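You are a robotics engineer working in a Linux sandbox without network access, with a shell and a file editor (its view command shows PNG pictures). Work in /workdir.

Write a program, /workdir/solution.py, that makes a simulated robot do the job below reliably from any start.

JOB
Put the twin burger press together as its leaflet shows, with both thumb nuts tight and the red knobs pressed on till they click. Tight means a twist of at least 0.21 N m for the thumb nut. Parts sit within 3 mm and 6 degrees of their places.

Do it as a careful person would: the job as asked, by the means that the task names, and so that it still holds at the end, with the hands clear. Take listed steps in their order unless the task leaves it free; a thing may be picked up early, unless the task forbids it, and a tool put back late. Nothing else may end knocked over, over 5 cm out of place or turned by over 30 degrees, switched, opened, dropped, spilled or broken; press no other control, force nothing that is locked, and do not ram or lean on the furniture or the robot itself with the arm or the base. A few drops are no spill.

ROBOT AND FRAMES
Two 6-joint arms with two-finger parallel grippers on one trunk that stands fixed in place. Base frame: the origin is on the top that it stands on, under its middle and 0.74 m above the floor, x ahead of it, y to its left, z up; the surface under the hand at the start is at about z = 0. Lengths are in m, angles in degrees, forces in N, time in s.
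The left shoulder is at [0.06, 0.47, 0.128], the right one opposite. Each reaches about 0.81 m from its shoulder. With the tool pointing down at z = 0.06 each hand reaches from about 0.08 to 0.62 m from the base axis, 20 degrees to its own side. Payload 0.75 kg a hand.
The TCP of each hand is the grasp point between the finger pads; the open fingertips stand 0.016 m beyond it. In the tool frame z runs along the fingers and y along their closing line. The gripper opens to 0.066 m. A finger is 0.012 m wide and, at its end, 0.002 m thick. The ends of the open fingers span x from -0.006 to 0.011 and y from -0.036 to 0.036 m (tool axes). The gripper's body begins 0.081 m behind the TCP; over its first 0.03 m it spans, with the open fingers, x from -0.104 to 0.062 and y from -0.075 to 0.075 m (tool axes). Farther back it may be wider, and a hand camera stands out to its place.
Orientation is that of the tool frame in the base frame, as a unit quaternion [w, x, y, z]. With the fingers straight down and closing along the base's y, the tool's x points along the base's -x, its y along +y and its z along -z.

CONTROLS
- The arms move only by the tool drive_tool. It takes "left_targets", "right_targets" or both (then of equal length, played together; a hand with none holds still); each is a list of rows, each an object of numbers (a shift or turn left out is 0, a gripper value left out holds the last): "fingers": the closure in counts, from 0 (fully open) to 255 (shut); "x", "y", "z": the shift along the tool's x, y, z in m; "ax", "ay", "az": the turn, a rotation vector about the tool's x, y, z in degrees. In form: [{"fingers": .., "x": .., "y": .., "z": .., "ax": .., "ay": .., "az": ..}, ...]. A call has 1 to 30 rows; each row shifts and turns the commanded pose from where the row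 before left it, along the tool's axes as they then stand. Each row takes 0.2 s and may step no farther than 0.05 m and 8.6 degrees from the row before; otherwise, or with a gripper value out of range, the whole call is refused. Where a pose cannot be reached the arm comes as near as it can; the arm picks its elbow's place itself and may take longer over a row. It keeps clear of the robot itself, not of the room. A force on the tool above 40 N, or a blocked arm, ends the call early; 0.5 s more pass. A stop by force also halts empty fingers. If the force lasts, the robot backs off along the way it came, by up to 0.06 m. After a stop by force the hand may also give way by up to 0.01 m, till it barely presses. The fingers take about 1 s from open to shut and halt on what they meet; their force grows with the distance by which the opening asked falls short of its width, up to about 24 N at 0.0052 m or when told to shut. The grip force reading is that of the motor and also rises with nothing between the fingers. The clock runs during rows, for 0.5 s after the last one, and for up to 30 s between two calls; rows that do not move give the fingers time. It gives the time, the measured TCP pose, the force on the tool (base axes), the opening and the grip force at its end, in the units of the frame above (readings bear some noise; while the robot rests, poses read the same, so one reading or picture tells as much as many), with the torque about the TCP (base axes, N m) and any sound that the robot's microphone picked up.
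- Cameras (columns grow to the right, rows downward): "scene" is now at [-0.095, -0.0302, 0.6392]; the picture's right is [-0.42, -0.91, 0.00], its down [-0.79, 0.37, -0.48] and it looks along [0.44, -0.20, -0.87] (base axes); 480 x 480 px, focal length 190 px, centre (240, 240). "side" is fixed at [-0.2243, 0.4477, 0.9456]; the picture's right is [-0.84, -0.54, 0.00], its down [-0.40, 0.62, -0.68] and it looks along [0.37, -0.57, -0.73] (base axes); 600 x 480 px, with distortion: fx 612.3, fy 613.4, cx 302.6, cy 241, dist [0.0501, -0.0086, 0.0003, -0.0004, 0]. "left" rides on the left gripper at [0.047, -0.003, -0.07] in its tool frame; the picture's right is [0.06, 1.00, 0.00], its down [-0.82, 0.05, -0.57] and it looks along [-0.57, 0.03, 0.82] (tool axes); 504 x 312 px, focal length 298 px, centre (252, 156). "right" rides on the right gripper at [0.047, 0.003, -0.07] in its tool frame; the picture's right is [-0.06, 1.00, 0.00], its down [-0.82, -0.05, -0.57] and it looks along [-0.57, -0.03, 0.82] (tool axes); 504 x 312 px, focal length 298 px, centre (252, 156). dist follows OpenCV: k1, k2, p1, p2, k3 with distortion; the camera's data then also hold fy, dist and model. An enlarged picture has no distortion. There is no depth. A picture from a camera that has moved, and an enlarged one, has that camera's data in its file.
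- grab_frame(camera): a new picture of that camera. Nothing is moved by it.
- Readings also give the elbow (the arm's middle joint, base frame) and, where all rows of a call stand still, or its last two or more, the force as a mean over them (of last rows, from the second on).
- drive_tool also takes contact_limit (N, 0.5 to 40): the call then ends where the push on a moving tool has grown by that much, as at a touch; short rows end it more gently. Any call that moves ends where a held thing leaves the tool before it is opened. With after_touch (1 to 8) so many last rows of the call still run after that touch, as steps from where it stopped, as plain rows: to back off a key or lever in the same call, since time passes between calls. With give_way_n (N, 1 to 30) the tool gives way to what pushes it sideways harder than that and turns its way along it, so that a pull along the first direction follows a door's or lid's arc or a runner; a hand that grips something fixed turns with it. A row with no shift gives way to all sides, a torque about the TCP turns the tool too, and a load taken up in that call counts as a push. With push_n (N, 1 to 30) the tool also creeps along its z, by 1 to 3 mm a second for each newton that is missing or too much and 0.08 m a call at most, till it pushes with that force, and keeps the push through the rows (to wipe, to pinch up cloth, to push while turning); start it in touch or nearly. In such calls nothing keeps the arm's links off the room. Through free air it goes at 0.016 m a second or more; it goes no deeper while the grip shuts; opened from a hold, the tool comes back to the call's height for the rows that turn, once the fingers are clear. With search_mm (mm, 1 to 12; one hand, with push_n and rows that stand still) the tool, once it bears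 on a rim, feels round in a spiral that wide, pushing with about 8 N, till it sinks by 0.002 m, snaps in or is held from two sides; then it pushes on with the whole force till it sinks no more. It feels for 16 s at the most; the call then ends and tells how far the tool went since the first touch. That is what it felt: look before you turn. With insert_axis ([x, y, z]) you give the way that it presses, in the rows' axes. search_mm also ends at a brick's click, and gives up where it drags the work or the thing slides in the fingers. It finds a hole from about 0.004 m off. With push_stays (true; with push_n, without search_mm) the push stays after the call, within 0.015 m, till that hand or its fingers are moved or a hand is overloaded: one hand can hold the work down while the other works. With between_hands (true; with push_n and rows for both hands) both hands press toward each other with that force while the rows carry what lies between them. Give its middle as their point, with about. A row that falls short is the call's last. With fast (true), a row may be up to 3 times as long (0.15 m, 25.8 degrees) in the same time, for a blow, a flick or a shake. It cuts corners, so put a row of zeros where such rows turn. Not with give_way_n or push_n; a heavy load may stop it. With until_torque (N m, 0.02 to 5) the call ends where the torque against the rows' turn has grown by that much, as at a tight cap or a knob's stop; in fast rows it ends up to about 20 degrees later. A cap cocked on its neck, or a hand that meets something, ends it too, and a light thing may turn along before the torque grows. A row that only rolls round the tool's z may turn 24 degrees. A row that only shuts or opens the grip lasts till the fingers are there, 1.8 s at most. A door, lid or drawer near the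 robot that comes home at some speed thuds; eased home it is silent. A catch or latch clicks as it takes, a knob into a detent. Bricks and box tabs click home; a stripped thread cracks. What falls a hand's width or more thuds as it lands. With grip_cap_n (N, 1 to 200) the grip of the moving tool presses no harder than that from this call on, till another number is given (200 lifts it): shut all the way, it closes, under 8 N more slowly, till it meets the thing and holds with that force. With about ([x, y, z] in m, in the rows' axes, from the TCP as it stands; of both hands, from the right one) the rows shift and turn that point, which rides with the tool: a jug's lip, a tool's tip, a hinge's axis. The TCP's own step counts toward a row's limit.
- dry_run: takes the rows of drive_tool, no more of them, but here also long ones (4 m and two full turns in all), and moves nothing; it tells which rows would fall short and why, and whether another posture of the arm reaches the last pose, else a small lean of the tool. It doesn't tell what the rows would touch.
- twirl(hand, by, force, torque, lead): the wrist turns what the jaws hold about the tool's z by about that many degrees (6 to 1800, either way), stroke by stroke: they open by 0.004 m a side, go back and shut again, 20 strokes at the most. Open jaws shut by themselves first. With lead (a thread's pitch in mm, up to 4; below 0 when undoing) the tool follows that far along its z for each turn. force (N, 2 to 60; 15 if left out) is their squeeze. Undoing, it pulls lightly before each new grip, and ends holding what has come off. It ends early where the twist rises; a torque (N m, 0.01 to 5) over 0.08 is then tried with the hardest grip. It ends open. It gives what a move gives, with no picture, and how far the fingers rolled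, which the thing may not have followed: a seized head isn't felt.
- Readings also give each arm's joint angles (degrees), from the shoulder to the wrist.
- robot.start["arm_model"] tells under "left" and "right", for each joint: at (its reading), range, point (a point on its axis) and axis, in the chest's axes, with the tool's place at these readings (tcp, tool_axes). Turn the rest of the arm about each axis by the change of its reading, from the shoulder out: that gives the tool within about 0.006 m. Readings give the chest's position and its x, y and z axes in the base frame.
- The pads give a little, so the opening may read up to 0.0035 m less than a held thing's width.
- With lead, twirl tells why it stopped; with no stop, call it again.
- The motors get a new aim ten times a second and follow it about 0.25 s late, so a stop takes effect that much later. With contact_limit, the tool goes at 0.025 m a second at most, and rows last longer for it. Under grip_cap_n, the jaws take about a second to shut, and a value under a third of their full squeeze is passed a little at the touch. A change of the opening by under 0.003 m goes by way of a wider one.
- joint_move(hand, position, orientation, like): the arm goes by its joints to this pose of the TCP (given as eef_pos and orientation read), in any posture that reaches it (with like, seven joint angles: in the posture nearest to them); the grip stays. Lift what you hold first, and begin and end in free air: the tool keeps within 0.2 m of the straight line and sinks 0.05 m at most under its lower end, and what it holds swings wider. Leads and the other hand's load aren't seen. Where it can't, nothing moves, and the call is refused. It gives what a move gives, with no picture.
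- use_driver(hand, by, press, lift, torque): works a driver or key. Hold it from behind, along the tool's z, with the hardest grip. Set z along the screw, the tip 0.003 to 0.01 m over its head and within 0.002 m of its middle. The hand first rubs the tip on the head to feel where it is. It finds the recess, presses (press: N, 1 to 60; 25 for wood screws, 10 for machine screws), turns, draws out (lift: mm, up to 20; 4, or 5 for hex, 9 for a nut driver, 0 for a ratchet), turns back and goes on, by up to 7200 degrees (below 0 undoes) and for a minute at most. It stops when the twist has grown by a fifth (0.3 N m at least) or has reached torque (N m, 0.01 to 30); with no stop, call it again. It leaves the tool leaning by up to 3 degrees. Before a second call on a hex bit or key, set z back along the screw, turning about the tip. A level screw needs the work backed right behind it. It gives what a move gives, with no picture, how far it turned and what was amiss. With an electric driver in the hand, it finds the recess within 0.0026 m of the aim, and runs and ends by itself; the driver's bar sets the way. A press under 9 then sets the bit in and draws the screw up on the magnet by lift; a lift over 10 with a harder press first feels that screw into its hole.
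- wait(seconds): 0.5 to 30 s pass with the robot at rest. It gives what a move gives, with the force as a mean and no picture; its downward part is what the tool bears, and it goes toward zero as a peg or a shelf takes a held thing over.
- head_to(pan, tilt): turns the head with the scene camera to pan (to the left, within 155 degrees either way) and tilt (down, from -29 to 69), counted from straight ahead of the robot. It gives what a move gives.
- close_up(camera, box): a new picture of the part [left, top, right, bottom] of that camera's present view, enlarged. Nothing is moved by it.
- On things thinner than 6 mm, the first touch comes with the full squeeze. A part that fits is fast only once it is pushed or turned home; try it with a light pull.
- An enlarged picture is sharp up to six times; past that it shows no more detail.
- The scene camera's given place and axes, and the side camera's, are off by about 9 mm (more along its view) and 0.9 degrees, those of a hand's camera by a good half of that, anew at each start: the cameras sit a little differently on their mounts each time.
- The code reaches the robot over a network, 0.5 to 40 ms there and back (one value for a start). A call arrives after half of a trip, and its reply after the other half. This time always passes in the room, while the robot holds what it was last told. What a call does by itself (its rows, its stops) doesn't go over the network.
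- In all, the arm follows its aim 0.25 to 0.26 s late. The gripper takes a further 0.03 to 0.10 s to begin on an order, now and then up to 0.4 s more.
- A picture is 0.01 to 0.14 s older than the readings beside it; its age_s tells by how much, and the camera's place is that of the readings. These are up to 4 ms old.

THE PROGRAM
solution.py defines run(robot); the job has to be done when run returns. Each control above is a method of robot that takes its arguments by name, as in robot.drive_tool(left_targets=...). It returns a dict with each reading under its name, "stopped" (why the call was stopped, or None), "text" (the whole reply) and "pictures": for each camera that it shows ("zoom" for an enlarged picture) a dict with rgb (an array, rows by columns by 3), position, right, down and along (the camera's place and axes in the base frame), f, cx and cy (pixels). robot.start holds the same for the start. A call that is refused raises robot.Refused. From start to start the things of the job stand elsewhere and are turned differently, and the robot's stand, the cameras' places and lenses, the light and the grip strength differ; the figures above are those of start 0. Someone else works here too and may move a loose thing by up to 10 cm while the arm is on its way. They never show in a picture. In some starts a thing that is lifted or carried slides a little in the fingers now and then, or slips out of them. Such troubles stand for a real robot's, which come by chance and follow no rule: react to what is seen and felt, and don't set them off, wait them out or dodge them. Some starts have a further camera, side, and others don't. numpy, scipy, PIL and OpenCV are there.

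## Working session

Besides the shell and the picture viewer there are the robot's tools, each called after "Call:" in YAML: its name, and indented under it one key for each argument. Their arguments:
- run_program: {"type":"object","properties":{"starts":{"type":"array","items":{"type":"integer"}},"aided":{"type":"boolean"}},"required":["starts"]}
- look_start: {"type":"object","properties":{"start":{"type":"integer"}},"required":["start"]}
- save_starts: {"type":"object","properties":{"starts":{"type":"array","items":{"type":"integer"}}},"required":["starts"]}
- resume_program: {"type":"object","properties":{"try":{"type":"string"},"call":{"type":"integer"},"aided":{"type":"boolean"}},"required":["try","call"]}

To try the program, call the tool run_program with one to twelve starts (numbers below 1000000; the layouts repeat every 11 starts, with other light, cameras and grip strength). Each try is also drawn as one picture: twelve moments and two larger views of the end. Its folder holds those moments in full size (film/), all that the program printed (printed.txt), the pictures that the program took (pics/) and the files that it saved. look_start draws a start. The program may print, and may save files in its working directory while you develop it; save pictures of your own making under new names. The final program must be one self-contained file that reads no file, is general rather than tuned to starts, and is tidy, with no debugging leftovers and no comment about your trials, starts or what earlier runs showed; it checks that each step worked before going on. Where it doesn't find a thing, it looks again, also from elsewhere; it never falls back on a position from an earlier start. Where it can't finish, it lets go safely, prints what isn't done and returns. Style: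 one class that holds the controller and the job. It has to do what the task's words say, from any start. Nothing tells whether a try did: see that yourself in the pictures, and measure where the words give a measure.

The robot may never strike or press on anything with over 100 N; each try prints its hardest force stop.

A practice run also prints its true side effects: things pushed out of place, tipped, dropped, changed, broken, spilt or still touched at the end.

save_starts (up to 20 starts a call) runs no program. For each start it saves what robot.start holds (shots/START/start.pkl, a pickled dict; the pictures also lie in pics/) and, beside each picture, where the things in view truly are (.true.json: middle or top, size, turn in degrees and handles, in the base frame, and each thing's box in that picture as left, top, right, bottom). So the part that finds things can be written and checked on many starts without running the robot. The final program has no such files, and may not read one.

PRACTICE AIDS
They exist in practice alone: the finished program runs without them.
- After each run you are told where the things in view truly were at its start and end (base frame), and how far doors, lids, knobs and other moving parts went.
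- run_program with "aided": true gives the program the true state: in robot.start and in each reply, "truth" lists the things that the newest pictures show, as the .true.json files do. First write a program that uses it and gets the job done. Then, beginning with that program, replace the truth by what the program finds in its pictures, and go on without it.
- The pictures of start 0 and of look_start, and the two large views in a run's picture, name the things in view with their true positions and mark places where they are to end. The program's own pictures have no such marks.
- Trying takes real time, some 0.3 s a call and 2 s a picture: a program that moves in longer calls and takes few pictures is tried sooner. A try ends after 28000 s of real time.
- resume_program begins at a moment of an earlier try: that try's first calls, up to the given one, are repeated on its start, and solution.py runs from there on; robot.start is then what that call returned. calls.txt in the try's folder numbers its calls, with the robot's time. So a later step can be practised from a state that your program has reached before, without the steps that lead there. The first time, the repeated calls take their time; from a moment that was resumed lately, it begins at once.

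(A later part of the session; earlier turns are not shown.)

Call:
run_program:
  starts: [20,21,22,23,24,25,26,27,28,29,30,31]

```text
start 20: the program ran to its end; ended at 949 s after 751 calls; force stops 0; side effects: none; picture: runs/014_start20/film.png
truly, at the start (base frame, m): press base middle [0.333, -0.275, 0.051], turned -86.0 degrees; press bridge middle [0.093, -0.167, 0.005], turned 143.0 degrees; mould ring middle [0.515, 0.013, 0.016], turned 21.0 degrees; mould disc middle [0.311, 0.075, 0.005], turned -96.0 degrees; press plunger middle [0.224, -0.427, 0.047], turned 34.0 degrees; mould ring middle [0.288, -0.062, 0.016], turned 100.0 degrees; mould disc middle [0.125, -0.038, 0.005], turned -168.0 degrees; press plunger middle [0.392, -0.506, 0.047], turned 88.0 degrees; thumb nut middle [0.266, -0.514, 0.008], turned 14.0 degrees; push knob middle [0.158, -0.295, 0.013], turned -99.0 degrees; thumb nut middle [0.244, -0.353, 0.008], turned -115.0 degrees; push knob middle [0.378, -0.429, 0.013], turned -95.0 degrees; pump spout middle [0.309, 0.178, 0.011], turned -90.0 degrees; pump plunger middle [0.275, 0.265, 0.061], turned 90.0 degrees; pump spout middle [0.419, 0.178, 0.011], turned -90.0 degrees; pump plunger middle [0.323, 0.265, 0.061], turned 90.0 degrees
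truly, at the end (base frame, m): press base middle [0.332, -0.275, 0.051], turned -86.0 degrees; press bridge middle [0.332, -0.274, 0.085], turned 94.0 degrees; mould ring middle [0.335, -0.311, 0.033], turned -75.0 degrees; mould disc middle [0.334, -0.31, 0.022], turned -112.0 degrees; press plunger middle [0.33, -0.238, 0.074], turned -44.0 degrees; mould ring middle [0.33, -0.239, 0.033], turned -10.0 degrees; mould disc middle [0.331, -0.239, 0.022], turned 147.0 degrees; press plunger middle [0.335, -0.31, 0.074], turned 130.0 degrees; thumb nut middle [0.339, -0.363, 0.097], turned 19.0 degrees; push knob middle [0.33, -0.238, 0.125], turned 36.0 degrees; thumb nut middle [0.326, -0.187, 0.097], turned 14.0 degrees; push knob middle [0.335, -0.31, 0.125], turned 79.0 degrees; pump stand middle [0.332, 0.41, 0.02], turned -90.0 degrees; drip pan middle [0.216, 0.41, 0.008], turned -92.0 degrees; pump barrel middle [0.371, 0.265, 0.067], turned 90.0 degrees; pump plunger middle [0.323, 0.265, 0.061], turned 90.0 degrees
The press is put together.

start 21: the program ran to its end; ended at 84 s after 74 calls; force stops 0; side effects: none; picture: runs/014_start21/film.png
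truly, at the start (base frame, m): press base middle [0.252, -0.171, 0.051], turned -92.0 degrees; press bridge middle [0.147, -0.105, 0.005], turned 84.0 degrees; mould ring middle [0.355, -0.075, 0.016], turned -170.0 degrees; mould disc middle [0.092, 0.12, 0.005], turned 26.0 degrees; press plunger middle [0.195, -0.537, 0.047], turned 153.0 degrees; mould ring middle [0.37, -0.266, 0.016], turned -102.0 degrees; mould disc middle [0.059, -0.254, 0.005], turned 1.0 degrees; press plunger middle [0.379, -0.415, 0.047], turned -69.0 degrees; thumb nut middle [0.207, -0.35, 0.008], turned 175.0 degrees; push knob middle [0.357, -0.524, 0.013], turned -105.0 degrees; thumb nut middle [0.19, -0.454, 0.008], turned -88.0 degrees; push knob middle [0.459, -0.457, 0.013], turned 162.0 degrees; pump spout middle [0.259, 0.178, 0.011], turned -90.0 degrees; pump spout middle [0.369, 0.178, 0.011], turned -90.0 degrees; pump barrel middle [0.321, 0.265, 0.067], turned 90.0 degrees; pump plunger middle [0.273, 0.265, 0.061], turned 90.0 degrees
truly, at the end (base frame, m): press base middle [0.252, -0.171, 0.051], turned -92.0 degrees; press bridge middle [0.147, -0.105, 0.005], turned 84.0 degrees; mould ring middle [0.355, -0.075, 0.016], turned -170.0 degrees; mould disc middle [0.092, 0.12, 0.005], turned 26.0 degrees; press plunger middle [0.195, -0.537, 0.047], turned 153.0 degrees; mould ring middle [0.37, -0.266, 0.016], turned -102.0 degrees; mould disc middle [0.059, -0.254, 0.005], turned 1.0 degrees; press plunger middle [0.379, -0.415, 0.047], turned -69.0 degrees; thumb nut middle [0.207, -0.35, 0.008], turned 175.0 degrees; push knob middle [0.357, -0.524, 0.013], turned -105.0 degrees; thumb nut middle [0.19, -0.454, 0.008], turned -88.0 degrees; push knob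 middle [0.459, -0.457, 0.013], turned 162.0 degrees; pump stand middle [0.283, 0.41, 0.02], turned -90.0 degrees; pump barrel middle [0.321, 0.265, 0.067], turned 90.0 degrees; pump barrel middle [0.369, 0.265, 0.067], turned 90.0 degrees; pump plunger middle [0.273, 0.265, 0.061], turned 90.0 degrees
Setback: the arm stopped: stopped in row 11 (right hand): the arm was blocked (upper arm on something outside); the commanded pose is now the measured one.
Setback: the arm stopped: stopped in row 11 (right hand): the arm was blocked (upper arm on something outside); the commanded pose is now the measured one.
Setback: the arm stopped: stopped in row 11 (right hand): the arm was blocked (upper arm on something outside); the commanded pose is now the measured one.
Giving up: the robot could not find its bearings.
Not fitted: ring, ring, disc, disc, plunger, plunger, bridge, nut, nut, knob, knob.

start 22: the program ran to its end; ended at 1027 s after 823 calls; force stops 0; side effects: none; picture: runs/014_start22/film.png
truly, at the start (base frame, m): press base middle [0.265, -0.21, 0.051], turned -90.0 degrees; press bridge middle [0.089, -0.279, 0.005], turned -180.0 degrees; mould ring middle [0.319, 0.08, 0.016], turned -7.0 degrees; mould disc middle [0.33, -0.006, 0.005], turned 10.0 degrees; press plunger middle [0.136, -0.077, 0.047], turned 132.0 degrees; mould ring middle [0.159, 0.114, 0.016], turned -7.0 degrees; mould disc middle [0.109, -0.2, 0.005], turned -34.0 degrees; press plunger middle [0.235, -0.411, 0.047], turned -27.0 degrees; thumb nut middle [0.318, -0.45, 0.008], turned -168.0 degrees; push knob middle [0.382, -0.3, 0.013], turned -65.0 degrees; thumb nut middle [0.036, -0.345, 0.008], turned -17.0 degrees; push knob middle [0.403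, -0.405, 0.013], turned 122.0 degrees; mustard jar middle [0.29, 0.565, 0.053], turned -93.0 degrees; pump stand middle [0.283, 0.41, 0.02], turned -90.0 degrees; sauce pump leaflet middle [0.599, 0.41, 0.133], turned -90.0 degrees; pump barrel middle [0.369, 0.265, 0.067], turned 90.0 degrees
truly, at the end (base frame, m): press base middle [0.245, -0.211, 0.051], turned -79.0 degrees; press bridge middle [0.244, -0.21, 0.085], turned -78.0 degrees; mould ring middle [0.238, -0.175, 0.033], turned -16.0 degrees; mould disc middle [0.252, -0.245, 0.022], turned -114.0 degrees; press plunger middle [0.237, -0.174, 0.074], turned -8.0 degrees; mould ring middle [0.252, -0.245, 0.033], turned -27.0 degrees; mould disc middle [0.239, -0.175, 0.022], turned 179.0 degrees; press plunger middle [0.252, -0.245, 0.074], turned 32.0 degrees; thumb nut middle [0.262, -0.297, 0.097], turned -99.0 degrees; push knob middle [0.237, -0.174, 0.125], turned -155.0 degrees; thumb nut middle [0.227, -0.124, 0.097], turned 84.0 degrees; push knob middle [0.252, -0.245, 0.125], turned -130.0 degrees; mustard jar middle [0.29, 0.565, 0.053], turned -93.0 degrees; pump stand middle [0.283, 0.41, 0.02], turned -90.0 degrees; sauce pump leaflet middle [0.599, 0.41, 0.133], turned -90.0 degrees; pump barrel middle [0.369, 0.265, 0.067], turned 90.0 degrees
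The press is put together.

start 23: the program ran to its end; ended at 1005 s after 820 calls; force stops 0; side effects: none; picture: runs/014_start23/film.png
truly, at the start (base frame, m): press base middle [0.26, -0.176, 0.051], turned -92.0 degrees; press bridge middle [0.058, -0.16, 0.005], turned 148.0 degrees; mould ring middle [0.278, 0.097, 0.016], turned 138.0 degrees; mould disc middle [0.385, 0.095, 0.005], turned -8.0 degrees; press plunger middle [0.173, -0.36, 0.047], turned 40.0 degrees; mould ring middle [0.397, -0.037, 0.016], turned 97.0 degrees; mould disc middle [0.191, 0.076, 0.005], turned -98.0 degrees; press plunger middle [0.231, -0.479, 0.047], turned -174.0 degrees; thumb nut middle [0.047, -0.338, 0.008], turned -101.0 degrees; push knob middle [0.301, -0.332, 0.013], turned -109.0 degrees; thumb nut middle [0.347, -0.194, 0.008], turned 27.0 degrees; push knob middle [0.352, -0.465, 0.013], turned 35.0 degrees; pump spout middle [0.369, 0.178, 0.011], turned -90.0 degrees; pump spout middle [0.259, 0.178, 0.011], turned -90.0 degrees; pump barrel middle [0.369, 0.265, 0.067], turned 90.0 degrees; pump barrel middle [0.321, 0.265, 0.067], turned 90.0 degrees
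truly, at the end (base frame, m): press base middle [0.258, -0.177, 0.051], turned -91.0 degrees; press bridge middle [0.257, -0.178, 0.085], turned 89.0 degrees; mould ring middle [0.257, -0.213, 0.033], turned -174.0 degrees; mould disc middle [0.256, -0.213, 0.022], turned 9.0 degrees; press plunger middle [0.259, -0.141, 0.074], turned -51.0 degrees; mould ring middle [0.259, -0.141, 0.036], turned -2.0 degrees; mould disc middle [0.259, -0.143, 0.022], turned 36.0 degrees; press plunger middle [0.257, -0.214, 0.074], turned -102.0 degrees; thumb nut middle [0.256, -0.265, 0.097], turned 94.0 degrees; push knob middle [0.259, -0.141, 0.125], turned -168.0 degrees; thumb nut middle [0.26, -0.089, 0.097], turned -168.0 degrees; push knob middle [0.257, -0.214, 0.125], turned 107.0 degrees; pump stand middle [0.283, 0.41, 0.02], turned -90.0 degrees; pump barrel middle [0.321, 0.265, 0.067], turned 90.0 degrees; pump barrel middle [0.369, 0.265, 0.067], turned 90.0 degrees; pump plunger middle [0.273, 0.265, 0.061], turned 90.0 degrees
Setback with a bridge: the base is not where it was.
The press is put together.

start 24: the program ran to its end; ended at 1162 s after 956 calls; force stops 0; side effects: none; picture: runs/014_start24/film.png
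truly, at the start (base frame, m): press base middle [0.34, -0.202, 0.051], turned 96.0 degrees; press bridge middle [0.037, -0.3, 0.005], turned 86.0 degrees; mould ring middle [0.149, -0.043, 0.016], turned -151.0 degrees; mould disc middle [0.224, -0.186, 0.005], turned -105.0 degrees; press plunger middle [0.16, -0.573, 0.047], turned -58.0 degrees; mould ring middle [0.22, 0.054, 0.016], turned -176.0 degrees; mould disc middle [0.394, 0.007, 0.005], turned -170.0 degrees; press plunger middle [0.165, -0.402, 0.047], turned 108.0 degrees; thumb nut middle [0.486, -0.439, 0.008], turned -6.0 degrees; push knob middle [0.2, -0.334, 0.013], turned -147.0 degrees; thumb nut middle [0.39, -0.478, 0.008], turned -165.0 degrees; push knob middle [0.326, -0.507, 0.013], turned 119.0 degrees; pump stand middle [0.333, 0.36, 0.02], turned -90.0 degrees; pump barrel middle [0.419, 0.215, 0.067], turned 90.0 degrees; pump barrel middle [0.371, 0.215, 0.067], turned 90.0 degrees; drip pan middle [0.216, 0.36, 0.008], turned -92.0 degrees
truly, at the end (base frame, m): press base middle [0.331, -0.203, 0.051], turned 100.0 degrees; press bridge middle [0.33, -0.204, 0.085], turned 100.0 degrees; mould ring middle [0.325, -0.167, 0.033], turned 88.0 degrees; mould disc middle [0.325, -0.167, 0.022], turned 81.0 degrees; press plunger middle [0.337, -0.239, 0.074], turned -88.0 degrees; mould ring middle [0.337, -0.239, 0.033], turned 171.0 degrees; mould disc middle [0.337, -0.238, 0.022], turned 1.0 degrees; press plunger middle [0.325, -0.168, 0.074], turned 37.0 degrees; thumb nut middle [0.316, -0.116, 0.097], turned -110.0 degrees; push knob middle [0.325, -0.167, 0.125], turned 104.0 degrees; thumb nut middle [0.346, -0.289, 0.097], turned -99.0 degrees; push knob middle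 [0.337, -0.239, 0.125], turned -151.0 degrees; pump stand middle [0.333, 0.36, 0.02], turned -90.0 degrees; pump barrel middle [0.419, 0.215, 0.067], turned 90.0 degrees; pump barrel middle [0.371, 0.215, 0.067], turned 90.0 degrees; drip pan middle [0.216, 0.36, 0.008], turned -92.0 degrees
Setback with a plunger: the arm stopped: stopped in row 5 (right hand): the held thing left the tool; the commanded pose is now the measured one.
Setback with a plunger: the arm stopped: stopped in row 5 (right hand): the held thing left the tool; the commanded pose is now the measured one.
Setback with a plunger: the plunger has slipped.
The press is put together.

start 25: the program ran to its end; ended at 961 s after 765 calls; force stops 0; side effects: none; picture: runs/014_start25/film.png
truly, at the start (base frame, m): press base middle [0.239, -0.25, 0.051], turned -85.0 degrees; press bridge middle [0.316, 0.026, 0.005], turned -33.0 degrees; mould ring middle [0.359, -0.244, 0.016], turned -102.0 degrees; mould disc middle [0.095, 0.016, 0.005], turned 113.0 degrees; press plunger middle [0.268, -0.455, 0.047], turned 170.0 degrees; mould ring middle [0.082, -0.3, 0.016], turned 158.0 degrees; mould disc middle [0.087, -0.132, 0.005], turned 146.0 degrees; press plunger middle [0.375, -0.145, 0.047], turned 161.0 degrees; thumb nut middle [0.184, -0.514, 0.008], turned 81.0 degrees; push knob middle [0.335, -0.368, 0.013], turned -174.0 degrees; thumb nut middle [0.304, -0.531, 0.008], turned 118.0 degrees; push knob middle [0.37, -0.449, 0.013], turned 3.0 degrees; mustard jar middle [0.29, 0.565, 0.053], turned -93.0 degrees; pump stand middle [0.283, 0.41, 0.02], turned -90.0 degrees; sauce pump leaflet middle [0.599, 0.41, 0.133], turned -90.0 degrees; pump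 barrel middle [0.369, 0.265, 0.067], turned 90.0 degrees
truly, at the end (base frame, m): press base middle [0.228, -0.251, 0.051], turned -79.0 degrees; press bridge middle [0.228, -0.252, 0.085], turned -80.0 degrees; mould ring middle [0.222, -0.217, 0.033], turned 176.0 degrees; mould disc middle [0.236, -0.287, 0.022], turned 34.0 degrees; press plunger middle [0.235, -0.287, 0.074], turned -111.0 degrees; mould ring middle [0.235, -0.287, 0.033], turned 147.0 degrees; mould disc middle [0.221, -0.216, 0.022], turned -27.0 degrees; press plunger middle [0.222, -0.216, 0.074], turned 50.0 degrees; thumb nut middle [0.212, -0.165, 0.097], turned 33.0 degrees; push knob middle [0.222, -0.216, 0.125], turned 106.0 degrees; thumb nut middle [0.244, -0.338, 0.097], turned 116.0 degrees; push knob middle [0.235, -0.287, 0.125], turned 83.0 degrees; mustard jar middle [0.29, 0.565, 0.053], turned -93.0 degrees; pump stand middle [0.283, 0.41, 0.02], turned -90.0 degrees; sauce pump leaflet middle [0.599, 0.41, 0.133], turned -90.0 degrees; pump barrel middle [0.369, 0.265, 0.067], turned 90.0 degrees
Setback with a bridge: the base is not where it was.
The press is put together.

start 26: the program ran to its end; ended at 1507 s after 1285 calls; force stops 0; side effects: none; picture: runs/014_start26/film.png
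truly, at the start (base frame, m): press base middle [0.192, -0.173, 0.051], turned -16.0 degrees; press bridge middle [0.398, -0.017, 0.005], turned -87.0 degrees; mould ring middle [0.357, -0.303, 0.016], turned 26.0 degrees; mould disc middle [0.32, 0.099, 0.005], turned 172.0 degrees; press plunger middle [0.212, -0.021, 0.047], turned -147.0 degrees; mould ring middle [0.328, 0.001, 0.016], turned -100.0 degrees; mould disc middle [0.22, 0.095, 0.005], turned 48.0 degrees; press plunger middle [0.108, -0.301, 0.047], turned -123.0 degrees; thumb nut middle [0.005, -0.355, 0.008], turned -100.0 degrees; push knob middle [0.495, -0.429, 0.013], turned -101.0 degrees; thumb nut middle [0.323, -0.485, 0.008], turned -38.0 degrees; push knob middle [0.198, -0.426, 0.013], turned -134.0 degrees; pump spout middle [0.309, 0.178, 0.011], turned -90.0 degrees; pump spout middle [0.419, 0.178, 0.011], turned -90.0 degrees; pump barrel middle [0.371, 0.265, 0.067], turned 90.0 degrees; pump barrel middle [0.419, 0.265, 0.067], turned 90.0 degrees
truly, at the end (base frame, m): press base middle [0.191, -0.174, 0.051], turned -17.0 degrees; press bridge middle [0.19, -0.174, 0.085], turned 162.0 degrees; mould ring middle [0.224, -0.184, 0.033], turned 118.0 degrees; mould disc middle [0.224, -0.184, 0.022], turned 76.0 degrees; press plunger middle [0.224, -0.184, 0.074], turned -82.0 degrees; mould ring middle [0.156, -0.163, 0.033], turned -137.0 degrees; mould disc middle [0.157, -0.163, 0.022], turned -94.0 degrees; press plunger middle [0.156, -0.162, 0.074], turned 156.0 degrees; thumb nut middle [0.107, -0.148, 0.097], turned -90.0 degrees; push knob middle [0.498, 0.075, 0.016], turned -4.0 degrees; thumb nut middle [0.275, -0.2, 0.097], turned 33.0 degrees; push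 knob middle [0.156, -0.162, 0.125], turned -60.0 degrees; pump stand middle [0.332, 0.41, 0.02], turned -90.0 degrees; drip pan middle [0.216, 0.41, 0.008], turned -92.0 degrees; pump barrel middle [0.371, 0.265, 0.067], turned 90.0 degrees; pump plunger middle [0.323, 0.265, 0.061], turned 90.0 degrees
Setback with a plunger: the arm stopped: stopped in row 7 (right hand): the held thing left the tool; the commanded pose is now the measured one.
Setback with a plunger: the arm stopped: stopped in row 1 (right hand): the held thing left the tool; the commanded pose is now the measured one.
Setback with a knob: the knob does not go in.
Setback with a knob: the knob does not go in.
Setback with a knob: the knob does not go in.
Setback with a knob: the knob does not go in.
Setback with a knob: the arm stopped: stopped in row 22 (right hand): the held thing left the tool; the commanded pose is now the measured one.
Setback with a knob: no knob is to be seen.
Setback with a knob: no knob is to be seen.
Giving up: the knob could not be fitted.
Not fitted: knob.

start 27: the program ran to its end; ended at 1104 s after 911 calls; force stops 0; side effects: none; picture: runs/014_start27/film.png
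truly, at the start (base frame, m): press base middle [0.223, -0.216, 0.051], turned -5.0 degrees; press bridge middle [0.408, -0.284, 0.005], turned -75.0 degrees; mould ring middle [0.074, -0.094, 0.016], turned 93.0 degrees; mould disc middle [0.195, 0.071, 0.005], turned 80.0 degrees; press plunger middle [0.148, -0.379, 0.047], turned -83.0 degrees; mould ring middle [0.24, -0.064, 0.016], turned -153.0 degrees; mould disc middle [0.396, -0.114, 0.005], turned 85.0 degrees; press plunger middle [0.387, -0.47, 0.047], turned 87.0 degrees; thumb nut middle [0.234, -0.309, 0.008], turned 92.0 degrees; push knob middle [0.195, -0.507, 0.013], turned -141.0 degrees; thumb nut middle [0.255, -0.419, 0.008], turned 137.0 degrees; push knob middle [0.405, -0.585, 0.013], turned -40.0 degrees; mustard jar middle [0.34, 0.515, 0.053], turned -93.0 degrees; pump stand middle [0.333, 0.36, 0.02], turned -90.0 degrees; ketchup jar middle [0.24, 0.515, 0.053], turned -86.0 degrees; pump barrel middle [0.419, 0.215, 0.067], turned 90.0 degrees
truly, at the end (base frame, m): press base middle [0.223, -0.219, 0.051], turned -6.0 degrees; press bridge middle [0.222, -0.219, 0.085], turned 174.0 degrees; mould ring middle [0.259, -0.223, 0.033], turned -155.0 degrees; mould disc middle [0.258, -0.222, 0.022], turned 48.0 degrees; press plunger middle [0.187, -0.215, 0.074], turned -82.0 degrees; mould ring middle [0.187, -0.215, 0.033], turned 168.0 degrees; mould disc middle [0.188, -0.215, 0.022], turned 168.0 degrees; press plunger middle [0.258, -0.223, 0.074], turned -121.0 degrees; thumb nut middle [0.135, -0.21, 0.097], turned 117.0 degrees; push knob middle [0.186, -0.215, 0.125], turned -10.0 degrees; thumb nut middle [0.31, -0.228, 0.097], turned -98.0 degrees; push knob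 middle [0.258, -0.223, 0.125], turned 53.0 degrees; mustard jar middle [0.34, 0.515, 0.053], turned -93.0 degrees; pump stand middle [0.333, 0.36, 0.02], turned -90.0 degrees; pump barrel middle [0.419, 0.215, 0.067], turned 90.0 degrees; pump barrel middle [0.371, 0.215, 0.067], turned 90.0 degrees
Setback with a disc: the disc has shifted in the fingers.
Setback with a plunger: the arm stopped: stopped in row 4 (right hand): the held thing left the tool; the commanded pose is now the measured one.
Setback with a plunger: the arm stopped: stopped in row 5 (right hand): the held thing left the tool; the commanded pose is now the measured one.
The press is put together.

start 28: the program ran to its end; ended at 421 s after 554 calls; force stops 0; side effects: none; picture: runs/014_start28/film.png
truly, at the start (base frame, m): press base middle [0.303, -0.265, 0.051], turned -93.0 degrees; press bridge middle [0.212, -0.268, 0.005], turned -89.0 degrees; mould ring middle [0.319, -0.104, 0.016], turned 90.0 degrees; mould disc middle [0.289, -0.005, 0.005], turned 26.0 degrees; press plunger middle [0.311, -0.502, 0.047], turned 116.0 degrees; mould ring middle [0.101, -0.288, 0.016], turned 144.0 degrees; mould disc middle [0.15, 0.115, 0.005], turned -43.0 degrees; press plunger middle [0.158, -0.548, 0.047], turned -123.0 degrees; thumb nut middle [0.401, -0.219, 0.008], turned -122.0 degrees; push knob middle [0.399, -0.364, 0.013], turned 172.0 degrees; thumb nut middle [0.361, -0.42, 0.008], turned -23.0 degrees; push knob middle [0.499, -0.457, 0.013], turned 34.0 degrees; pump spout middle [0.309, 0.128, 0.011], turned -90.0 degrees; pump plunger middle [0.275, 0.215, 0.061], turned 90.0 degrees; valve ball middle [0.217, 0.167, 0.019], turned 90.0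 degrees; pump plunger middle [0.323, 0.215, 0.061], turned 90.0 degrees
truly, at the end (base frame, m): press base middle [0.303, -0.265, 0.051], turned -93.0 degrees; press bridge middle [0.212, -0.268, 0.005], turned -89.0 degrees; mould ring middle [0.305, -0.228, 0.033], turned -12.0 degrees; mould disc middle [0.305, -0.229, 0.022], turned 166.0 degrees; press plunger middle [0.306, -0.229, 0.074], turned 53.0 degrees; mould ring middle [0.302, -0.3, 0.033], turned 122.0 degrees; mould disc middle [0.303, -0.299, 0.022], turned -13.0 degrees; press plunger middle [0.158, -0.548, 0.047], turned -123.0 degrees; thumb nut middle [0.401, -0.219, 0.008], turned -122.0 degrees; push knob middle [0.399, -0.364, 0.013], turned 172.0 degrees; thumb nut middle [0.361, -0.42, 0.008], turned -23.0 degrees; push knob middle [0.499, -0.457, 0.013], turned 34.0 degrees; mustard jar middle [0.34, 0.515, 0.053], turned -93.0 degrees; ketchup jar middle [0.24, 0.515, 0.053], turned -86.0 degrees; pump stand middle [0.333, 0.36, 0.02], turned -90.0 degrees; drip pan middle [0.216, 0.36, 0.008], turned -92.0 degrees
Setback with a plunger: there is no way to take the plunger.
Setback with a plunger: there is no way to take the plunger.
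Setback with a plunger: there is no way to take the plunger.
Setback with a plunger: there is no way to take the plunger.
Setback with a plunger: there is no way to take the plunger.
Setback with a plunger: there is no way to take the plunger.
Setback with a plunger: there is no way to take the plunger.
Giving up: the plunger could not be fitted.
Not fitted: plunger, bridge, nut, nut, knob, knob.

start 29: the program ran to its end; ended at 924 s after 765 calls; force stops 0; side effects: none; picture: runs/014_start29/film.png
truly, at the start (base frame, m): press base middle [0.306, -0.248, 0.051], turned -95.0 degrees; press bridge middle [0.203, -0.233, 0.005], turned -88.0 degrees; mould ring middle [0.071, -0.191, 0.016], turned 72.0 degrees; mould disc middle [0.234, -0.063, 0.005], turned 45.0 degrees; press plunger middle [0.517, -0.5, 0.047], turned 49.0 degrees; mould ring middle [0.415, -0.185, 0.016], turned -125.0 degrees; mould disc middle [0.358, 0.071, 0.005], turned 88.0 degrees; press plunger middle [0.421, -0.475, 0.047], turned 48.0 degrees; thumb nut middle [0.219, -0.429, 0.008], turned 157.0 degrees; push knob middle [0.415, -0.279, 0.013], turned 158.0 degrees; thumb nut middle [0.43, -0.342, 0.008], turned -112.0 degrees; push knob middle [0.248, -0.572, 0.013], turned -147.0 degrees; pump spout middle [0.309, 0.128, 0.011], turned -90.0 degrees; pump plunger middle [0.275, 0.215, 0.061], turned 90.0 degrees; pump plunger middle [0.323, 0.215, 0.061], turned 90.0 degrees; pump barrel middle [0.371, 0.215, 0.067], turned 90.0 degrees
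truly, at the end (base frame, m): press base middle [0.296, -0.248, 0.051], turned -93.0 degrees; press bridge middle [0.297, -0.248, 0.085], turned -93.0 degrees; mould ring middle [0.295, -0.284, 0.033], turned 29.0 degrees; mould disc middle [0.298, -0.212, 0.022], turned -120.0 degrees; press plunger middle [0.295, -0.283, 0.074], turned 123.0 degrees; mould ring middle [0.299, -0.212, 0.033], turned 143.0 degrees; mould disc middle [0.295, -0.284, 0.022], turned -79.0 degrees; press plunger middle [0.299, -0.211, 0.074], turned -26.0 degrees; thumb nut middle [0.292, -0.336, 0.097], turned -165.0 degrees; push knob middle [0.299, -0.211, 0.125], turned 53.0 degrees; thumb nut middle [0.3, -0.161, 0.097], turned 58.0 degrees; push knob middle [0.295, -0.283, 0.125], turned -142.0 degrees; pump stand middle [0.333, 0.36, 0.02], turned -90.0 degrees; drip pan middle [0.216, 0.36, 0.008], turned -92.0 degrees; pump barrel middle [0.371, 0.215, 0.067], turned 90.0 degrees; pump plunger middle [0.323, 0.215, 0.061], turned 90.0 degrees
The press is put together.

start 30: the program ran to its end; ended at 945 s after 773 calls; force stops 0; side effects: none; picture: runs/014_start30/film.png
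truly, at the start (base frame, m): press base middle [0.211, -0.104, 0.051], turned 1.0 degrees; press bridge middle [0.085, -0.288, 0.005], turned 87.0 degrees; mould ring middle [0.39, -0.023, 0.016], turned -26.0 degrees; mould disc middle [0.432, -0.178, 0.005], turned 141.0 degrees; press plunger middle [0.312, -0.355, 0.047], turned 84.0 degrees; mould ring middle [0.437, -0.334, 0.016], turned 105.0 degrees; mould disc middle [0.297, 0.008, 0.005], turned 84.0 degrees; press plunger middle [0.23, -0.541, 0.047], turned -53.0 degrees; thumb nut middle [0.457, -0.443, 0.008], turned -173.0 degrees; push knob middle [0.184, -0.352, 0.013], turned 67.0 degrees; thumb nut middle [0.201, -0.442, 0.008], turned 54.0 degrees; push knob middle [0.3, -0.28, 0.013], turned -126.0 degrees; mustard jar middle [0.34, 0.515, 0.053], turned -93.0 degrees; pump stand middle [0.333, 0.36, 0.02], turned -90.0 degrees; ketchup jar middle [0.24, 0.515, 0.053], turned -86.0 degrees; pump barrel middle [0.419, 0.215, 0.067], turned 90.0 degrees
truly, at the end (base frame, m): press base middle [0.211, -0.105, 0.051], turned 1.0 degrees; press bridge middle [0.21, -0.105, 0.085], turned 1.0 degrees; mould ring middle [0.247, -0.104, 0.033], turned 56.0 degrees; mould disc middle [0.175, -0.106, 0.022], turned 140.0 degrees; press plunger middle [0.247, -0.104, 0.074], turned -144.0 degrees; mould ring middle [0.175, -0.105, 0.033], turned 127.0 degrees; mould disc middle [0.247, -0.104, 0.022], turned -95.0 degrees; press plunger middle [0.175, -0.105, 0.074], turned -10.0 degrees; thumb nut middle [0.123, -0.107, 0.097], turned -155.0 degrees; push knob middle [0.175, -0.105, 0.125], turned 40.0 degrees; thumb nut middle [0.299, -0.103, 0.097], turned -167.0 degrees; push knob middle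 [0.247, -0.104, 0.125], turned -3.0 degrees; mustard jar middle [0.34, 0.515, 0.053], turned -93.0 degrees; pump stand middle [0.333, 0.36, 0.02], turned -90.0 degrees; ketchup jar middle [0.24, 0.515, 0.053], turned -86.0 degrees; pump barrel middle [0.419, 0.215, 0.067], turned 90.0 degrees
The press is put together.

start 31: the program ran to its end; ended at 342 s after 276 calls; force stops 0; side effects: none; picture: runs/014_start31/film.png
truly, at the start (base frame, m): press base middle [0.333, -0.275, 0.051], turned -86.0 degrees; press bridge middle [0.093, -0.167, 0.005], turned 143.0 degrees; mould ring middle [0.515, 0.013, 0.016], turned 21.0 degrees; mould disc middle [0.311, 0.075, 0.005], turned -96.0 degrees; press plunger middle [0.224, -0.427, 0.047], turned 34.0 degrees; mould ring middle [0.288, -0.062, 0.016], turned 100.0 degrees; mould disc middle [0.125, -0.038, 0.005], turned -168.0 degrees; press plunger middle [0.392, -0.506, 0.047], turned 88.0 degrees; thumb nut middle [0.266, -0.514, 0.008], turned 14.0 degrees; push knob middle [0.158, -0.295, 0.013], turned -99.0 degrees; thumb nut middle [0.244, -0.353, 0.008], turned -115.0 degrees; push knob middle [0.378, -0.429, 0.013], turned -95.0 degrees; mustard jar middle [0.34, 0.565, 0.053], turned -93.0 degrees; pump stand middle [0.332, 0.41, 0.02], turned -90.0 degrees; ketchup jar middle [0.24, 0.565, 0.053], turned -86.0 degrees; pump barrel middle [0.419, 0.265, 0.067], turned 90.0 degrees
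truly, at the end (base frame, m): press base middle [0.333, -0.275, 0.051], turned -86.0 degrees; press bridge middle [0.093, -0.167, 0.005], turned 143.0 degrees; mould ring middle [0.335, -0.31, 0.033], turned -89.0 degrees; mould disc middle [0.311, 0.075, 0.005], turned -96.0 degrees; press plunger middle [0.224, -0.427, 0.047], turned 34.0 degrees; mould ring middle [0.328, -0.238, 0.037], turned -8.0 degrees; mould disc middle [0.326, -0.236, 0.022], turned 151.0 degrees; press plunger middle [0.392, -0.506, 0.047], turned 88.0 degrees; thumb nut middle [0.266, -0.514, 0.008], turned 14.0 degrees; push knob middle [0.158, -0.295, 0.013], turned -99.0 degrees; thumb nut middle [0.244, -0.353, 0.008], turned -115.0 degrees; push knob middle [0.378, -0.429, 0.013], turned -95.0 degrees; mustard jar middle [0.34, 0.565, 0.053], turned -93.0 degrees; pump stand middle [0.332, 0.41, 0.02], turned -90.0 degrees; ketchup jar middle [0.24, 0.565, 0.053], turned -86.0 degrees; pump barrel middle [0.419, 0.265, 0.067], turned 90.0 degrees
Setback with a disc: the disc does not sit at its place.
Setback with a disc: the fingers missed the disc.
Setback with a disc: the fingers missed the disc.
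Setback with a disc: there is no way to take the disc.
Setback with a disc: there is no way to take the disc.
Setback with a disc: there is no way to take the disc.
Setback with a disc: there is no way to take the disc.
Giving up: the disc could not be fitted.
Not fitted: disc, disc, plunger, plunger, bridge, nut, nut, knob, knob.
```

```bash
cd /workdir/runs; grep -v "fit#" 014_start21/log.txt | cut -c1-210 | sed -n '1,22p'; tail -1 014_start21/log.txt
```

```text
   0    0.0  >> survey
   2    7.7   move 7 to [ 340. -440.  270.] err [ 0.1  0.2 -1.5] F [-0.  -0.1  1.9]
  10    8.7  >> calibrate
  11   14.7   grip 24 -> 24.2
  14   16.3   grip 66 -> 65.9
  17   16.3   choose q [ 61.5   6.1  83.9  -0.   90.  143. ] lean 0 room 8.18
  18   23.1   move 28 to [ 246.8 -126.3  220. ] err [-0.1 -0.1 -2.8] F [-1.2 -3.2 -1.5]
  21   23.1   choose q [ 74.1  -2.6  96.8 -10.   85.1  86.5] lean 10 room 6.46
  22   27.3   move 13 to [ 188.3 -145.1  211.6] err [ 0.1  1.6 -1.2] F [1.3 3.8 1.6]
  25   27.3   choose q [ 58.5   8.3  81.   -0.  100.6  -0. ] lean 10 room 7.12
  26   32.1   move 19 to [ 252.3 -156.7  222.7] err [-0.9 -1.3  2.2] F [-1.9 -3.3 -1.9]
  29   32.1   choose q [ 58.5 -29.4 125.7  -0.   63.7  -0. ] lean 20 room 5.21
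  30   34.8   CALL drive_tool {} the right upper arm leant on something, up to 74 N | hardest press of base, trunk or arm so far: 73 N | stops so far: 1 | stopped in row 11 (right hand): the arm was blocked (up
  30   34.8   move 11 to [ 201.8 -239.   197.6] err [10.  11.6  4.4] F [-0.9 -1.8 -1.4]
  30   34.8   !! calibrate the arm stopped: stopped in row 11 (right hand): the arm was blocked (upper arm on something outside); the commanded pose is now the measured one
  30   34.8  >> calibrate
  31   36.1   CALL drive_tool {} the right upper arm leant on something, up to 10 N | hardest press of base, trunk or arm so far: 73 N | stops so far: 1 tool [ 211.8 -227.3  203.6] open 0.0246
  31   36.1   grip 24 -> 24.6
  34   37.5   CALL drive_tool {} hardest press of base, trunk or arm so far: 73 N | stops so far: 1 tool [ 212.2 -226.5  204.1] open 0.0659
  34   37.5   grip 66 -> 65.9
  37   37.5   choose q [ 61.5   6.1  83.9  -0.   90.  143. ] lean 0 room 8.18
  38   44.2   CALL drive_tool {} hardest press of base, trunk or arm so far: 73 N | stops so far: 1 tool [ 246.5 -124.1  222.1] open 0.0659
  74   83.7  errors [0. 0. 0. 0. 0. 0.] [-2.   1.3 -3.7] wall -0.775 real 122.50899124145508
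```

```bash
cd /workdir/runs; for s in 23 31; do echo == $s; grep "fit#.* ring \|miss\|>> do_step\|let_go" 014_start$s/log.txt | sed 's/d \[[^]]*\] //' | cut -c1-130 | awk '/do_step plunger/{exit} {print}' | sed -n '3,44p' | grep -v "in hand.*XX"; done | awk 'NR<=75'
```

```text
== 23
  41   49.2  >> do_step ring 1
  47   59.8    fit#16 ring ok 0.94 at [383.3 -23.8  -0. ] tilt [ 0. -0.] 
  51   62.7    fit#17 ring ok 0.98 at [383.3 -23.7  -0. ] tilt [ 0. -0.] 
  61   76.5    fit#18 ring ok 0.90 at [384.1 -23.6  30.5] tilt [ 0.1 -0.3] in hand [ 2.3  0.  31.3] 0 
  65   84.0    fit#19 ring ok 0.92 at [ 252.  -131.2  124.3] tilt [-0.6 -1.3] in hand [ 2.6  0.  31.1] 0 
  67   87.6    fit#21 ring ok 0.91 at [ 250.7 -132.4   32.7] tilt [0.1 0. ] in hand [ 2.6 -0.  31.1] 0 
  74   96.7    fit#23 ring ok 0.92 at [ 253.2 -132.1   17.2] tilt [ 0.  -0.1] in hand [ 2.5 -0.  31.1] 0 
  74   96.7    miss [1.2 0.3 0.1]
  74   96.7   >> let_go ring base
  79  101.2   fit#26 ring ok 0.93 at [ 253.1 -132.    17. ] tilt [ 0.2 -0.2] 
  79  101.2   miss [ 0.9 -0.1  0.2]
  79  101.2  >> do_step ring -1
  85  110.8    fit#27 ring ok 0.91 at [258.7 103.5  -0. ] tilt [ 0. -0.] 
  89  113.8    fit#28 ring ok 0.96 at [258.5 103.3  -0. ] tilt [-0. -0.] 
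 101  129.7    fit#29 ring ok 0.89 at [255.1  99.5  29.2] tilt [-0.1 -0.6] in hand [ 3.5 -0.  29.7] 11 
 105  134.9    fit#30 ring ok 0.91 at [ 251.9 -204.8  122.7] tilt [-0.9 -1.3] in hand [ 3.7  0.  29.6] 11 
 108  138.7    fit#32 ring ok 0.92 at [ 253.6 -205.1   33.7] tilt [ 0.1 -0.7] in hand [ 4.  -0.  29.4] 11 
 116  147.1    fit#34 ring ok 0.96 at [ 254.  -203.7   22.2] tilt [-0.4  0.1] in hand [ 4.2 -0.  29.3] 11 
 116  147.1    miss [2.1 5.3 0.5]
 119  148.8    fit#36 ring ok 0.90 at [ 252.1 -203.5   31.2] tilt [-0.  -0.4] in hand [ 4.  -0.1 29.4] 11 
 130  161.2    fit#38 ring ok 0.97 at [ 252.3 -203.7   17.4] tilt [-0.3 -0.3] in hand [ 4.1 -0.2 29.2] 11 
 130  161.2    miss [0.4 0.5 0.4]
 130  161.2   >> let_go ring base
 135  165.9   fit#41 ring ok 0.94 at [ 252.  -203.8   17. ] tilt [0.3 0.1] 
 135  165.9   miss [0.7 0.  0.3]
 135  165.9  >> do_step disc 1
 162  197.9    fit#47 ring ok 0.88 at [ 253.1 -132.6   17. ] tilt [ 0.2 -0.2] 
 166  201.3    fit#50 ring ok 0.97 at [ 253.1 -132.3   17.1] tilt [ 0.2 -0.2] 
 176  211.4    fit#53 ring ok 0.94 at [ 252.2 -132.    17.1] tilt [ 0.2 -0.2] 
 176  211.4    miss [ 0.3 29.1  0.2]
 176  211.4   >> let_go disc base
 181  216.2   miss [1.1 0.1 0.6]
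 181  216.2  >> do_step disc -1
 214  261.5    >> let_go disc None
 242  294.3    fit#65 ring ok 0.85 at [ 252.3 -203.9   16.9] tilt [0.3 0. ] 
 246  297.5    fit#68 ring ok 0.94 at [ 252.2 -203.6   16.9] tilt [0.3 0.1] 
 257  308.8    fit#71 ring ok 0.96 at [ 252.7 -203.8   17. ] tilt [0.3 0.1] 
 257  308.8    miss [ 1.5 28.7  0.6]
 257  308.8   >> let_go disc base
 262  313.6   miss [1.5 1.  1.8]
== 31
  39   37.8  >> do_step ring 1
  45   48.5    fit#16 ring ok 0.99 at [283.2 -57.9   0. ] tilt [-0. -0.] 
  49   51.4    fit#17 ring ok 0.98 at [283.1 -58.2   0. ] tilt [-0. -0.] 
  60   65.6    fit#18 ring ok 0.96 at [282.6 -57.5  31. ] tilt [ 0.2 -0.6] in hand [ 2.9  0.1 31.5] 1 
  65   73.8    fit#19 ring ok 0.95 at [ 326.4 -234.2  119.7] tilt [-0.1 -1.2] in hand [ 2.8  0.1 31.5] 0 
  68   77.4    fit#21 ring ok 0.93 at [ 326.2 -236.5   33.7] tilt [0.2 0.5] in hand [ 2.9  0.1 31.5] 0 
  75   85.3    fit#23 ring ok 0.96 at [ 326.5 -235.3   17.2] tilt [-0.1  0. ] in hand [ 3.   0.1 31.4] 0 
  75   85.3    miss [0.6 0.  0.2]
  75   85.3   >> let_go ring base
  80   90.2   fit#26 ring ok 0.97 at [ 326.7 -235.3   16.6] tilt [-0.1  0. ] 
  80   90.2   miss [ 0.7 -0.4  0.1]
  80   90.2  >> do_step ring -1
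  85   97.4    fit#27 ring ok 0.97 at [508.3  15.2  -0. ] tilt [-0. -0.] 
  89  100.5    fit#28 ring ok 0.96 at [508.5  15.5  -0. ] tilt [-0. -0.] 
 101  116.3    fit#29 ring ok 0.99 at [497.2  11.6  25.9] tilt [-0.2 -0. ] in hand [10.2  0.  30.3] 24 
 105  122.4    fit#30 ring ok 0.97 at [336.8 -76.8  27.9] tilt [-0.3 -0.4] in hand [10.2 -0.1 30.2] 24 
 112  133.9    >> let_go ring None
 120  146.3    fit#31 ring ok 0.97 at [335.4 -76.7   0. ] tilt [ 0. -0.] 
 124  149.3    fit#32 ring ok 0.99 at [335.9 -76.2   0. ] tilt [ 0. -0.] 
 136  166.6    fit#33 ring ok 0.97 at [335.7 -76.5  30. ] tilt [ 0.1 -0. ] in hand [ 3.5  0.1 29.7] 1 
 139  171.0    fit#34 ring ok 0.95 at [ 331.1 -306.2  119.6] tilt [-1.4 -0.3] in hand [ 3.5  0.  30. ] 0 
 142  174.5    fit#36 ring ok 0.94 at [ 331.5 -307.    33.7] tilt [ 0.  -0.6] in hand [ 3.7  0.1 29.8] 0 
 151  185.9    fit#38 ring ok 0.97 at [ 331.  -307.3   17.2] tilt [-0.1  0. ] in hand [ 3.7  0.1 29.8] 0 
 151  185.9    miss [0.2 0.3 0.1]
 151  185.9   >> let_go ring base
 156  190.6   fit#41 ring ok 0.99 at [ 330.9 -307.3   16.9] tilt [0.1 0.1] 
 156  190.6   miss [ 0.4 -0.1  0.1]
 156  190.6  >> do_step disc 1
 179  216.0    fit#47 ring ok 0.93 at [ 326.3 -235.7   16.7] tilt [ 0. -0.] 
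 183  219.3    fit#50 ring ok 0.97 at [ 326.7 -235.5   16.8] tilt [ 0.1 -0.1] 
 191  227.4    fit#53 ring ok 0.91 at [ 326.2 -235.3   17. ] tilt [ 0.1 -0.1] 
 191  227.4    miss [ 1.  28.1  0.7]
 191  227.4   >> let_go disc base
```

```bash
cd /workdir/runs; awk '$1>=183 && $1<=197' 014_start31/log.txt | sed 's/d \[[^]]*\] //' | cut -c1-140; echo == 23; grep "fit#.* ring " 014_start23/log.txt | sed 's/d \[[^]]*\] //' | cut -c1-110 | tail -n +24; grep "do_step\|!!" 014_start23/log.txt | cut -c1-80 | sed -n 5,9p
```

```text
 183  219.3    fit#48 disc ok 0.98 at [ 327.5 -234.7   58.8] tilt [ 0.3 -1.1] in hand [ 2.7  0.2 19.6] 2 
 183  219.3    fit#49 base ok 0.95 at [ 328.5 -271.8   -0. ] tilt [0. 0.] yaw 94.3
 183  219.3    fit#50 ring ok 0.97 at [ 326.7 -235.5   16.8] tilt [ 0.1 -0.1] 
 183  219.3    >> lower_in disc 1
 184  221.5     move 4 to [ 328.7 -233.1   73.3] err [-1.5  0.3 -0.3] F [ 0.1 -0.3  0.9]
 185  223.0     move 3 to [ 328.7 -233.1   70.6] err [-0.2 -0.3  0.5] F [0.1 0.4 1.2]
 186  224.6     move 3 to [ 328.7 -233.1   68.1] err [ 0.4 -0.  -0.1] F [0.6 0.4 1.2]
 187  226.1     move 3 to [ 328.7 -233.1   65. ] err [0.7 0.1 0.6] F [0.4 0.2 1.4]
 188  227.4     move 2 to [ 328.7 -233.1   64.8] err [-0.  -0.2 -0.2] F [0.7 0.3 3.5]
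 191  227.4    fit#51 disc ok 0.97 at [ 326.8 -235.8   45. ] tilt [-0.7  0.4] in hand [ 2.7  0.2 19.6] 2 
 191  227.4    fit#52 base ok 0.93 at [ 328.5 -271.6   -0. ] tilt [0. 0.] yaw 94.2
 191  227.4    fit#53 ring ok 0.91 at [ 326.2 -235.3   17. ] tilt [ 0.1 -0.1] 
 191  227.4    miss [ 1.  28.1  0.7]
 191  227.4   >> let_go disc base
 192  229.0    move 1 to [ 328.7 -233.3   64.6] err [ 0.3  0.1 -0. ] F [ 0.3 -0.2  4.7]
 193  230.2    grip 64 -> 64.2
 194  232.3   move 6 to [ 331.6 -235.7  100.5] err [-1.3 -0.1 -0.8] F [ 0.1 -0.2 -2. ]
 196  232.3   fit#54 base ok 0.90 at [ 328.6 -271.7   -0. ] tilt [-0.  0.] yaw 94.2
 196  232.3   fit#55 disc ok 0.96 at [ 322.8 -233.1   17.5] tilt [-1.5  0.2] 
 196  232.3   miss [4.2 0.5 1.6]
 196  232.3   >> recover 1 disc False
== 23
 257  308.8    fit#71 ring ok 0.96 at [ 252.7 -203.8   17. ] tilt [0.3 0.1] 
 287  347.1    fit#79 ring NO 0.00 at [ 252.3 -132.8   17.1] tilt [ 0.2 -0.2] 
 291  349.8    fit#82 ring NO 0.00 at [ 252.7 -134.4   17.1] tilt [ 0.2 -0.2] 
 304  365.2    fit#85 ring ok 0.77 at [ 253.9 -134.4   16.9] tilt [ 0.2 -0.2] 
 308  367.6    fit#88 ring ok 0.80 at [ 254.4 -137.9   16.9] tilt [ 0.2 -0.2] 
 319  380.7    fit#91 ring NO 0.62 at [ 254.3 -136.7   16.9] tilt [ 0.2 -0.2] 
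 348  415.6    fit#99 ring ok 0.91 at [ 253.3 -204.6   17. ] tilt [0.3 0.1] 
 352  418.6    fit#102 ring ok 0.88 at [ 253.5 -204.2   17. ] tilt [0.3 0.1] 
 368  437.1    fit#105 ring ok 0.77 at [ 253.4 -205.    17. ] tilt [0.3 0.1] 
 262  313.6  >> do_step plunger 1
 324  386.1  >> do_step plunger -1
 373  442.6  >> do_step bridge 0
 392  467.8    !! insert the base is not where it was
 429  514.7  >> do_step nut 1
```

```bash
cd /workdir/runs; awk '$1>=287 && $1<=324' 014_start23/log.txt | sed 's/d \[[^]]*\] //' | cut -c1-135
```

```text
 287  347.1    fit#77 plunger ok 0.99 at [ 253.7 -131.6  110.8] tilt [0.1 0.8] in hand [-17.2  -0.1  79.6] 18 
 287  347.1    fit#78 base ok 0.90 at [ 252.5 -168.6   -0. ] tilt [ 0.1 -0. ] yaw 90.2
 287  347.1    fit#79 ring NO 0.00 at [ 252.3 -132.8   17.1] tilt [ 0.2 -0.2] 
 288  349.8    move 8 to [ 255.9 -140.   140.1] err [ 0.6 -0.3  0.7] F [-0.2  0.3  0.4]
 291  349.8    fit#80 plunger ok 0.94 at [ 252.7 -131.9   58.9] tilt [ 0.3 -0.9] in hand [-16.2  -0.1  80.8] 17 
 291  349.8    fit#81 base ok 0.80 at [ 253.  -170.2   -0. ] tilt [ 0.1 -0. ] yaw 90.3
 291  349.8    fit#82 ring NO 0.00 at [ 252.7 -134.4   17.1] tilt [ 0.2 -0.2] 
 291  349.8    >> lower_in plunger 1
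 292  351.9     move 4 to [ 256.3 -141.8  136.1] err [-1.  -0.8 -0.8] F [0.3 0.5 0.6]
 293  353.5     move 3 to [ 256.3 -141.8  133.1] err [ 0.3 -0.1 -0.9] F [-0.1 -0.3 -0.2]
 294  354.6     move 1 to [ 256.1 -141.6  132.2] err [ 0.4 -0.3 -0.1] F [-0.8 -0.6 -0.9]
 295  355.7     move 1 to [ 256.3 -141.5  132.1] err [ 0.1 -0.4 -0.2] F [-0.4 -0.7 -0.6]
 296  357.2     move 3 to [ 256.4 -141.8  128.9] err [-0.5  1.3  1.5] F [0.3 0.8 0.5]
 297  358.8     move 3 to [ 256.4 -141.8  127.3] err [0.5 0.3 1.9] F [-0.1  0.8  2.3]
 298  360.1     move 2 to [ 256.4 -141.8  127.1] err [-0.4 -0.5 -1.3] F [-0.2  0.9  1.3]
 299  361.8     move 4 to [ 256.4 -141.4  119.7] err [0.2 0.  0.9] F [-0.1  1.1  0.7]
 300  363.5     move 4 to [ 256.4 -141.4  114.6] err [-0.1  0.9 -0.3] F [0.2 1.4 0.8]
 301  365.2     move 4 to [ 256.4 -141.4  109.1] err [-0.7  0.8  0. ] F [0.2 1.3 3. ]
 304  365.2    fit#83 plunger ok 0.66 at [ 250.7 -130.2   28. ] tilt [ 0.8 -2. ] in hand [-12.4  -0.2  81. ] 15 
 304  365.2    fit#84 base ok 0.84 at [ 252.9 -171.6   -0. ] tilt [ 0.1 -0. ] yaw 90.3
 304  365.2    fit#85 ring ok 0.77 at [ 253.9 -134.4   16.9] tilt [ 0.2 -0.2] 
 304  365.2    miss [6.  1.5 2.2]
 305  367.6    move 5 to [ 257.8 -142.2  140.5] err [ 0.7 -1.9 -2.7] F [-0.3 -0.1 -3. ]
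 308  367.6    fit#86 plunger ok 0.90 at [ 255.3 -137.9   56.5] tilt [-0.3  0.6] in hand [-13.5   0.2  80.5] 15 
 308  367.6    fit#87 base ok 0.81 at [ 252.7 -171.4   -0. ] tilt [ 0.1 -0. ] yaw 90.4
 308  367.6    fit#88 ring ok 0.80 at [ 254.4 -137.9   16.9] tilt [ 0.2 -0.2] 
 308  367.6    >> lower_in plunger 1
 309  369.8     move 4 to [ 258.2 -145.1  132.3] err [0.  0.6 3.2] F [ 1.6  2.8 -0.7]
 310  371.3     move 3 to [ 258.2 -145.1  132.2] err [-0.2 -0.7 -2.2] F [0.7 0.6 0.5]
 311  372.9     move 3 to [ 258.2 -145.1  127. ] err [0.5 0.6 1.4] F [-2.4 -2.4 -1.8]
 312  374.2     move 2 to [ 258.2 -145.1  126.2] err [ 0.1  0.6 -0.1] F [-0.1  0.1 -0.1]
 313  375.9     move 4 to [ 256.1 -142.7  120.2] err [ 0.3 -0.8 -0.1] F [0.5 0.3 0.7]
 314  377.6     move 4 to [ 256.1 -142.7  114.1] err [-1.2  0.5 -0. ] F [0.5 0.1 0.4]
 315  379.3     move 4 to [ 256.1 -142.7  108.2] err [-0.1 -0.1  1.1] F [-0.7  0.3  3.2]
 316  380.7     move 2 to [ 256.1 -142.7  108.2] err [-0.1  0.4  0.8] F [ 0.1 -0.8  8.8]
 319  380.7    fit#89 plunger ok 0.77 at [ 252.5 -136.1   28.3] tilt [-0.   0.6] in hand [-14.4  -0.3  79.7] 16 
 319  380.7    fit#90 base ok 0.84 at [ 252.6 -170.4   -0. ] tilt [ 0.1 -0. ] yaw 90.4
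 319  380.7    fit#91 ring NO 0.62 at [ 254.3 -136.7   16.9] tilt [ 0.2 -0.2] 
 319  380.7    miss [1.8 1.2 0.7]
 319  380.7   >> let_go plunger base
 320  382.2    move 1 to [ 256.  -142.4  108.9] err [ 0.2  0.1 -0.1] F [-0.6 -0.3  5.5]
 321  383.4    grip 24 -> 23.8
 322  386.1   move 9 to [ 256.9 -142.8  167.6] err [ 0.5 -0.7 -3.1] F [ 0.2  0.1 -2. ]
 324  386.1   fit#92 base ok 0.82 at [ 253.6 -169.3   -0. ] tilt [ 0.1 -0. ] yaw 90.3
 324  386.1   fit#93 plunger ok 0.93 at [ 254.2 -135.2   28.4] tilt [-0.6  1.1] 
 324  386.1   miss [2.  1.4 1.3]
 324  386.1  >> do_step plunger -1
 324  386.1   >> take plunger
```

```bash
cd /workdir; cat > dev/ov.py <<'E'
import sys,cv2,numpy as np
run=sys.argv[1];ims=[]
for k in sys.argv[2:]:
    half=k[-1]=='z';n=int(k.rstrip('z'))
    im=cv2.imread(f'/workdir/runs/{run}/ov/{n:03d}.jpg');im=(im[:,-504:] if half else im[:,:504]).copy()
    cv2.putText(im,k,(4,16),0,.55,(0,255,255),2);ims.append(im)
while len(ims)%2: ims.append(ims[0]*0)
cv2.imwrite('/workdir/tmp/a.png',np.vstack([np.hstack(ims[i:i+2]) for i in range(0,len(ims),2)]))
E
python3 dev/ov.py 014_start23 77 80 81 83 88 93 && echo ok
```

```text
ok
```

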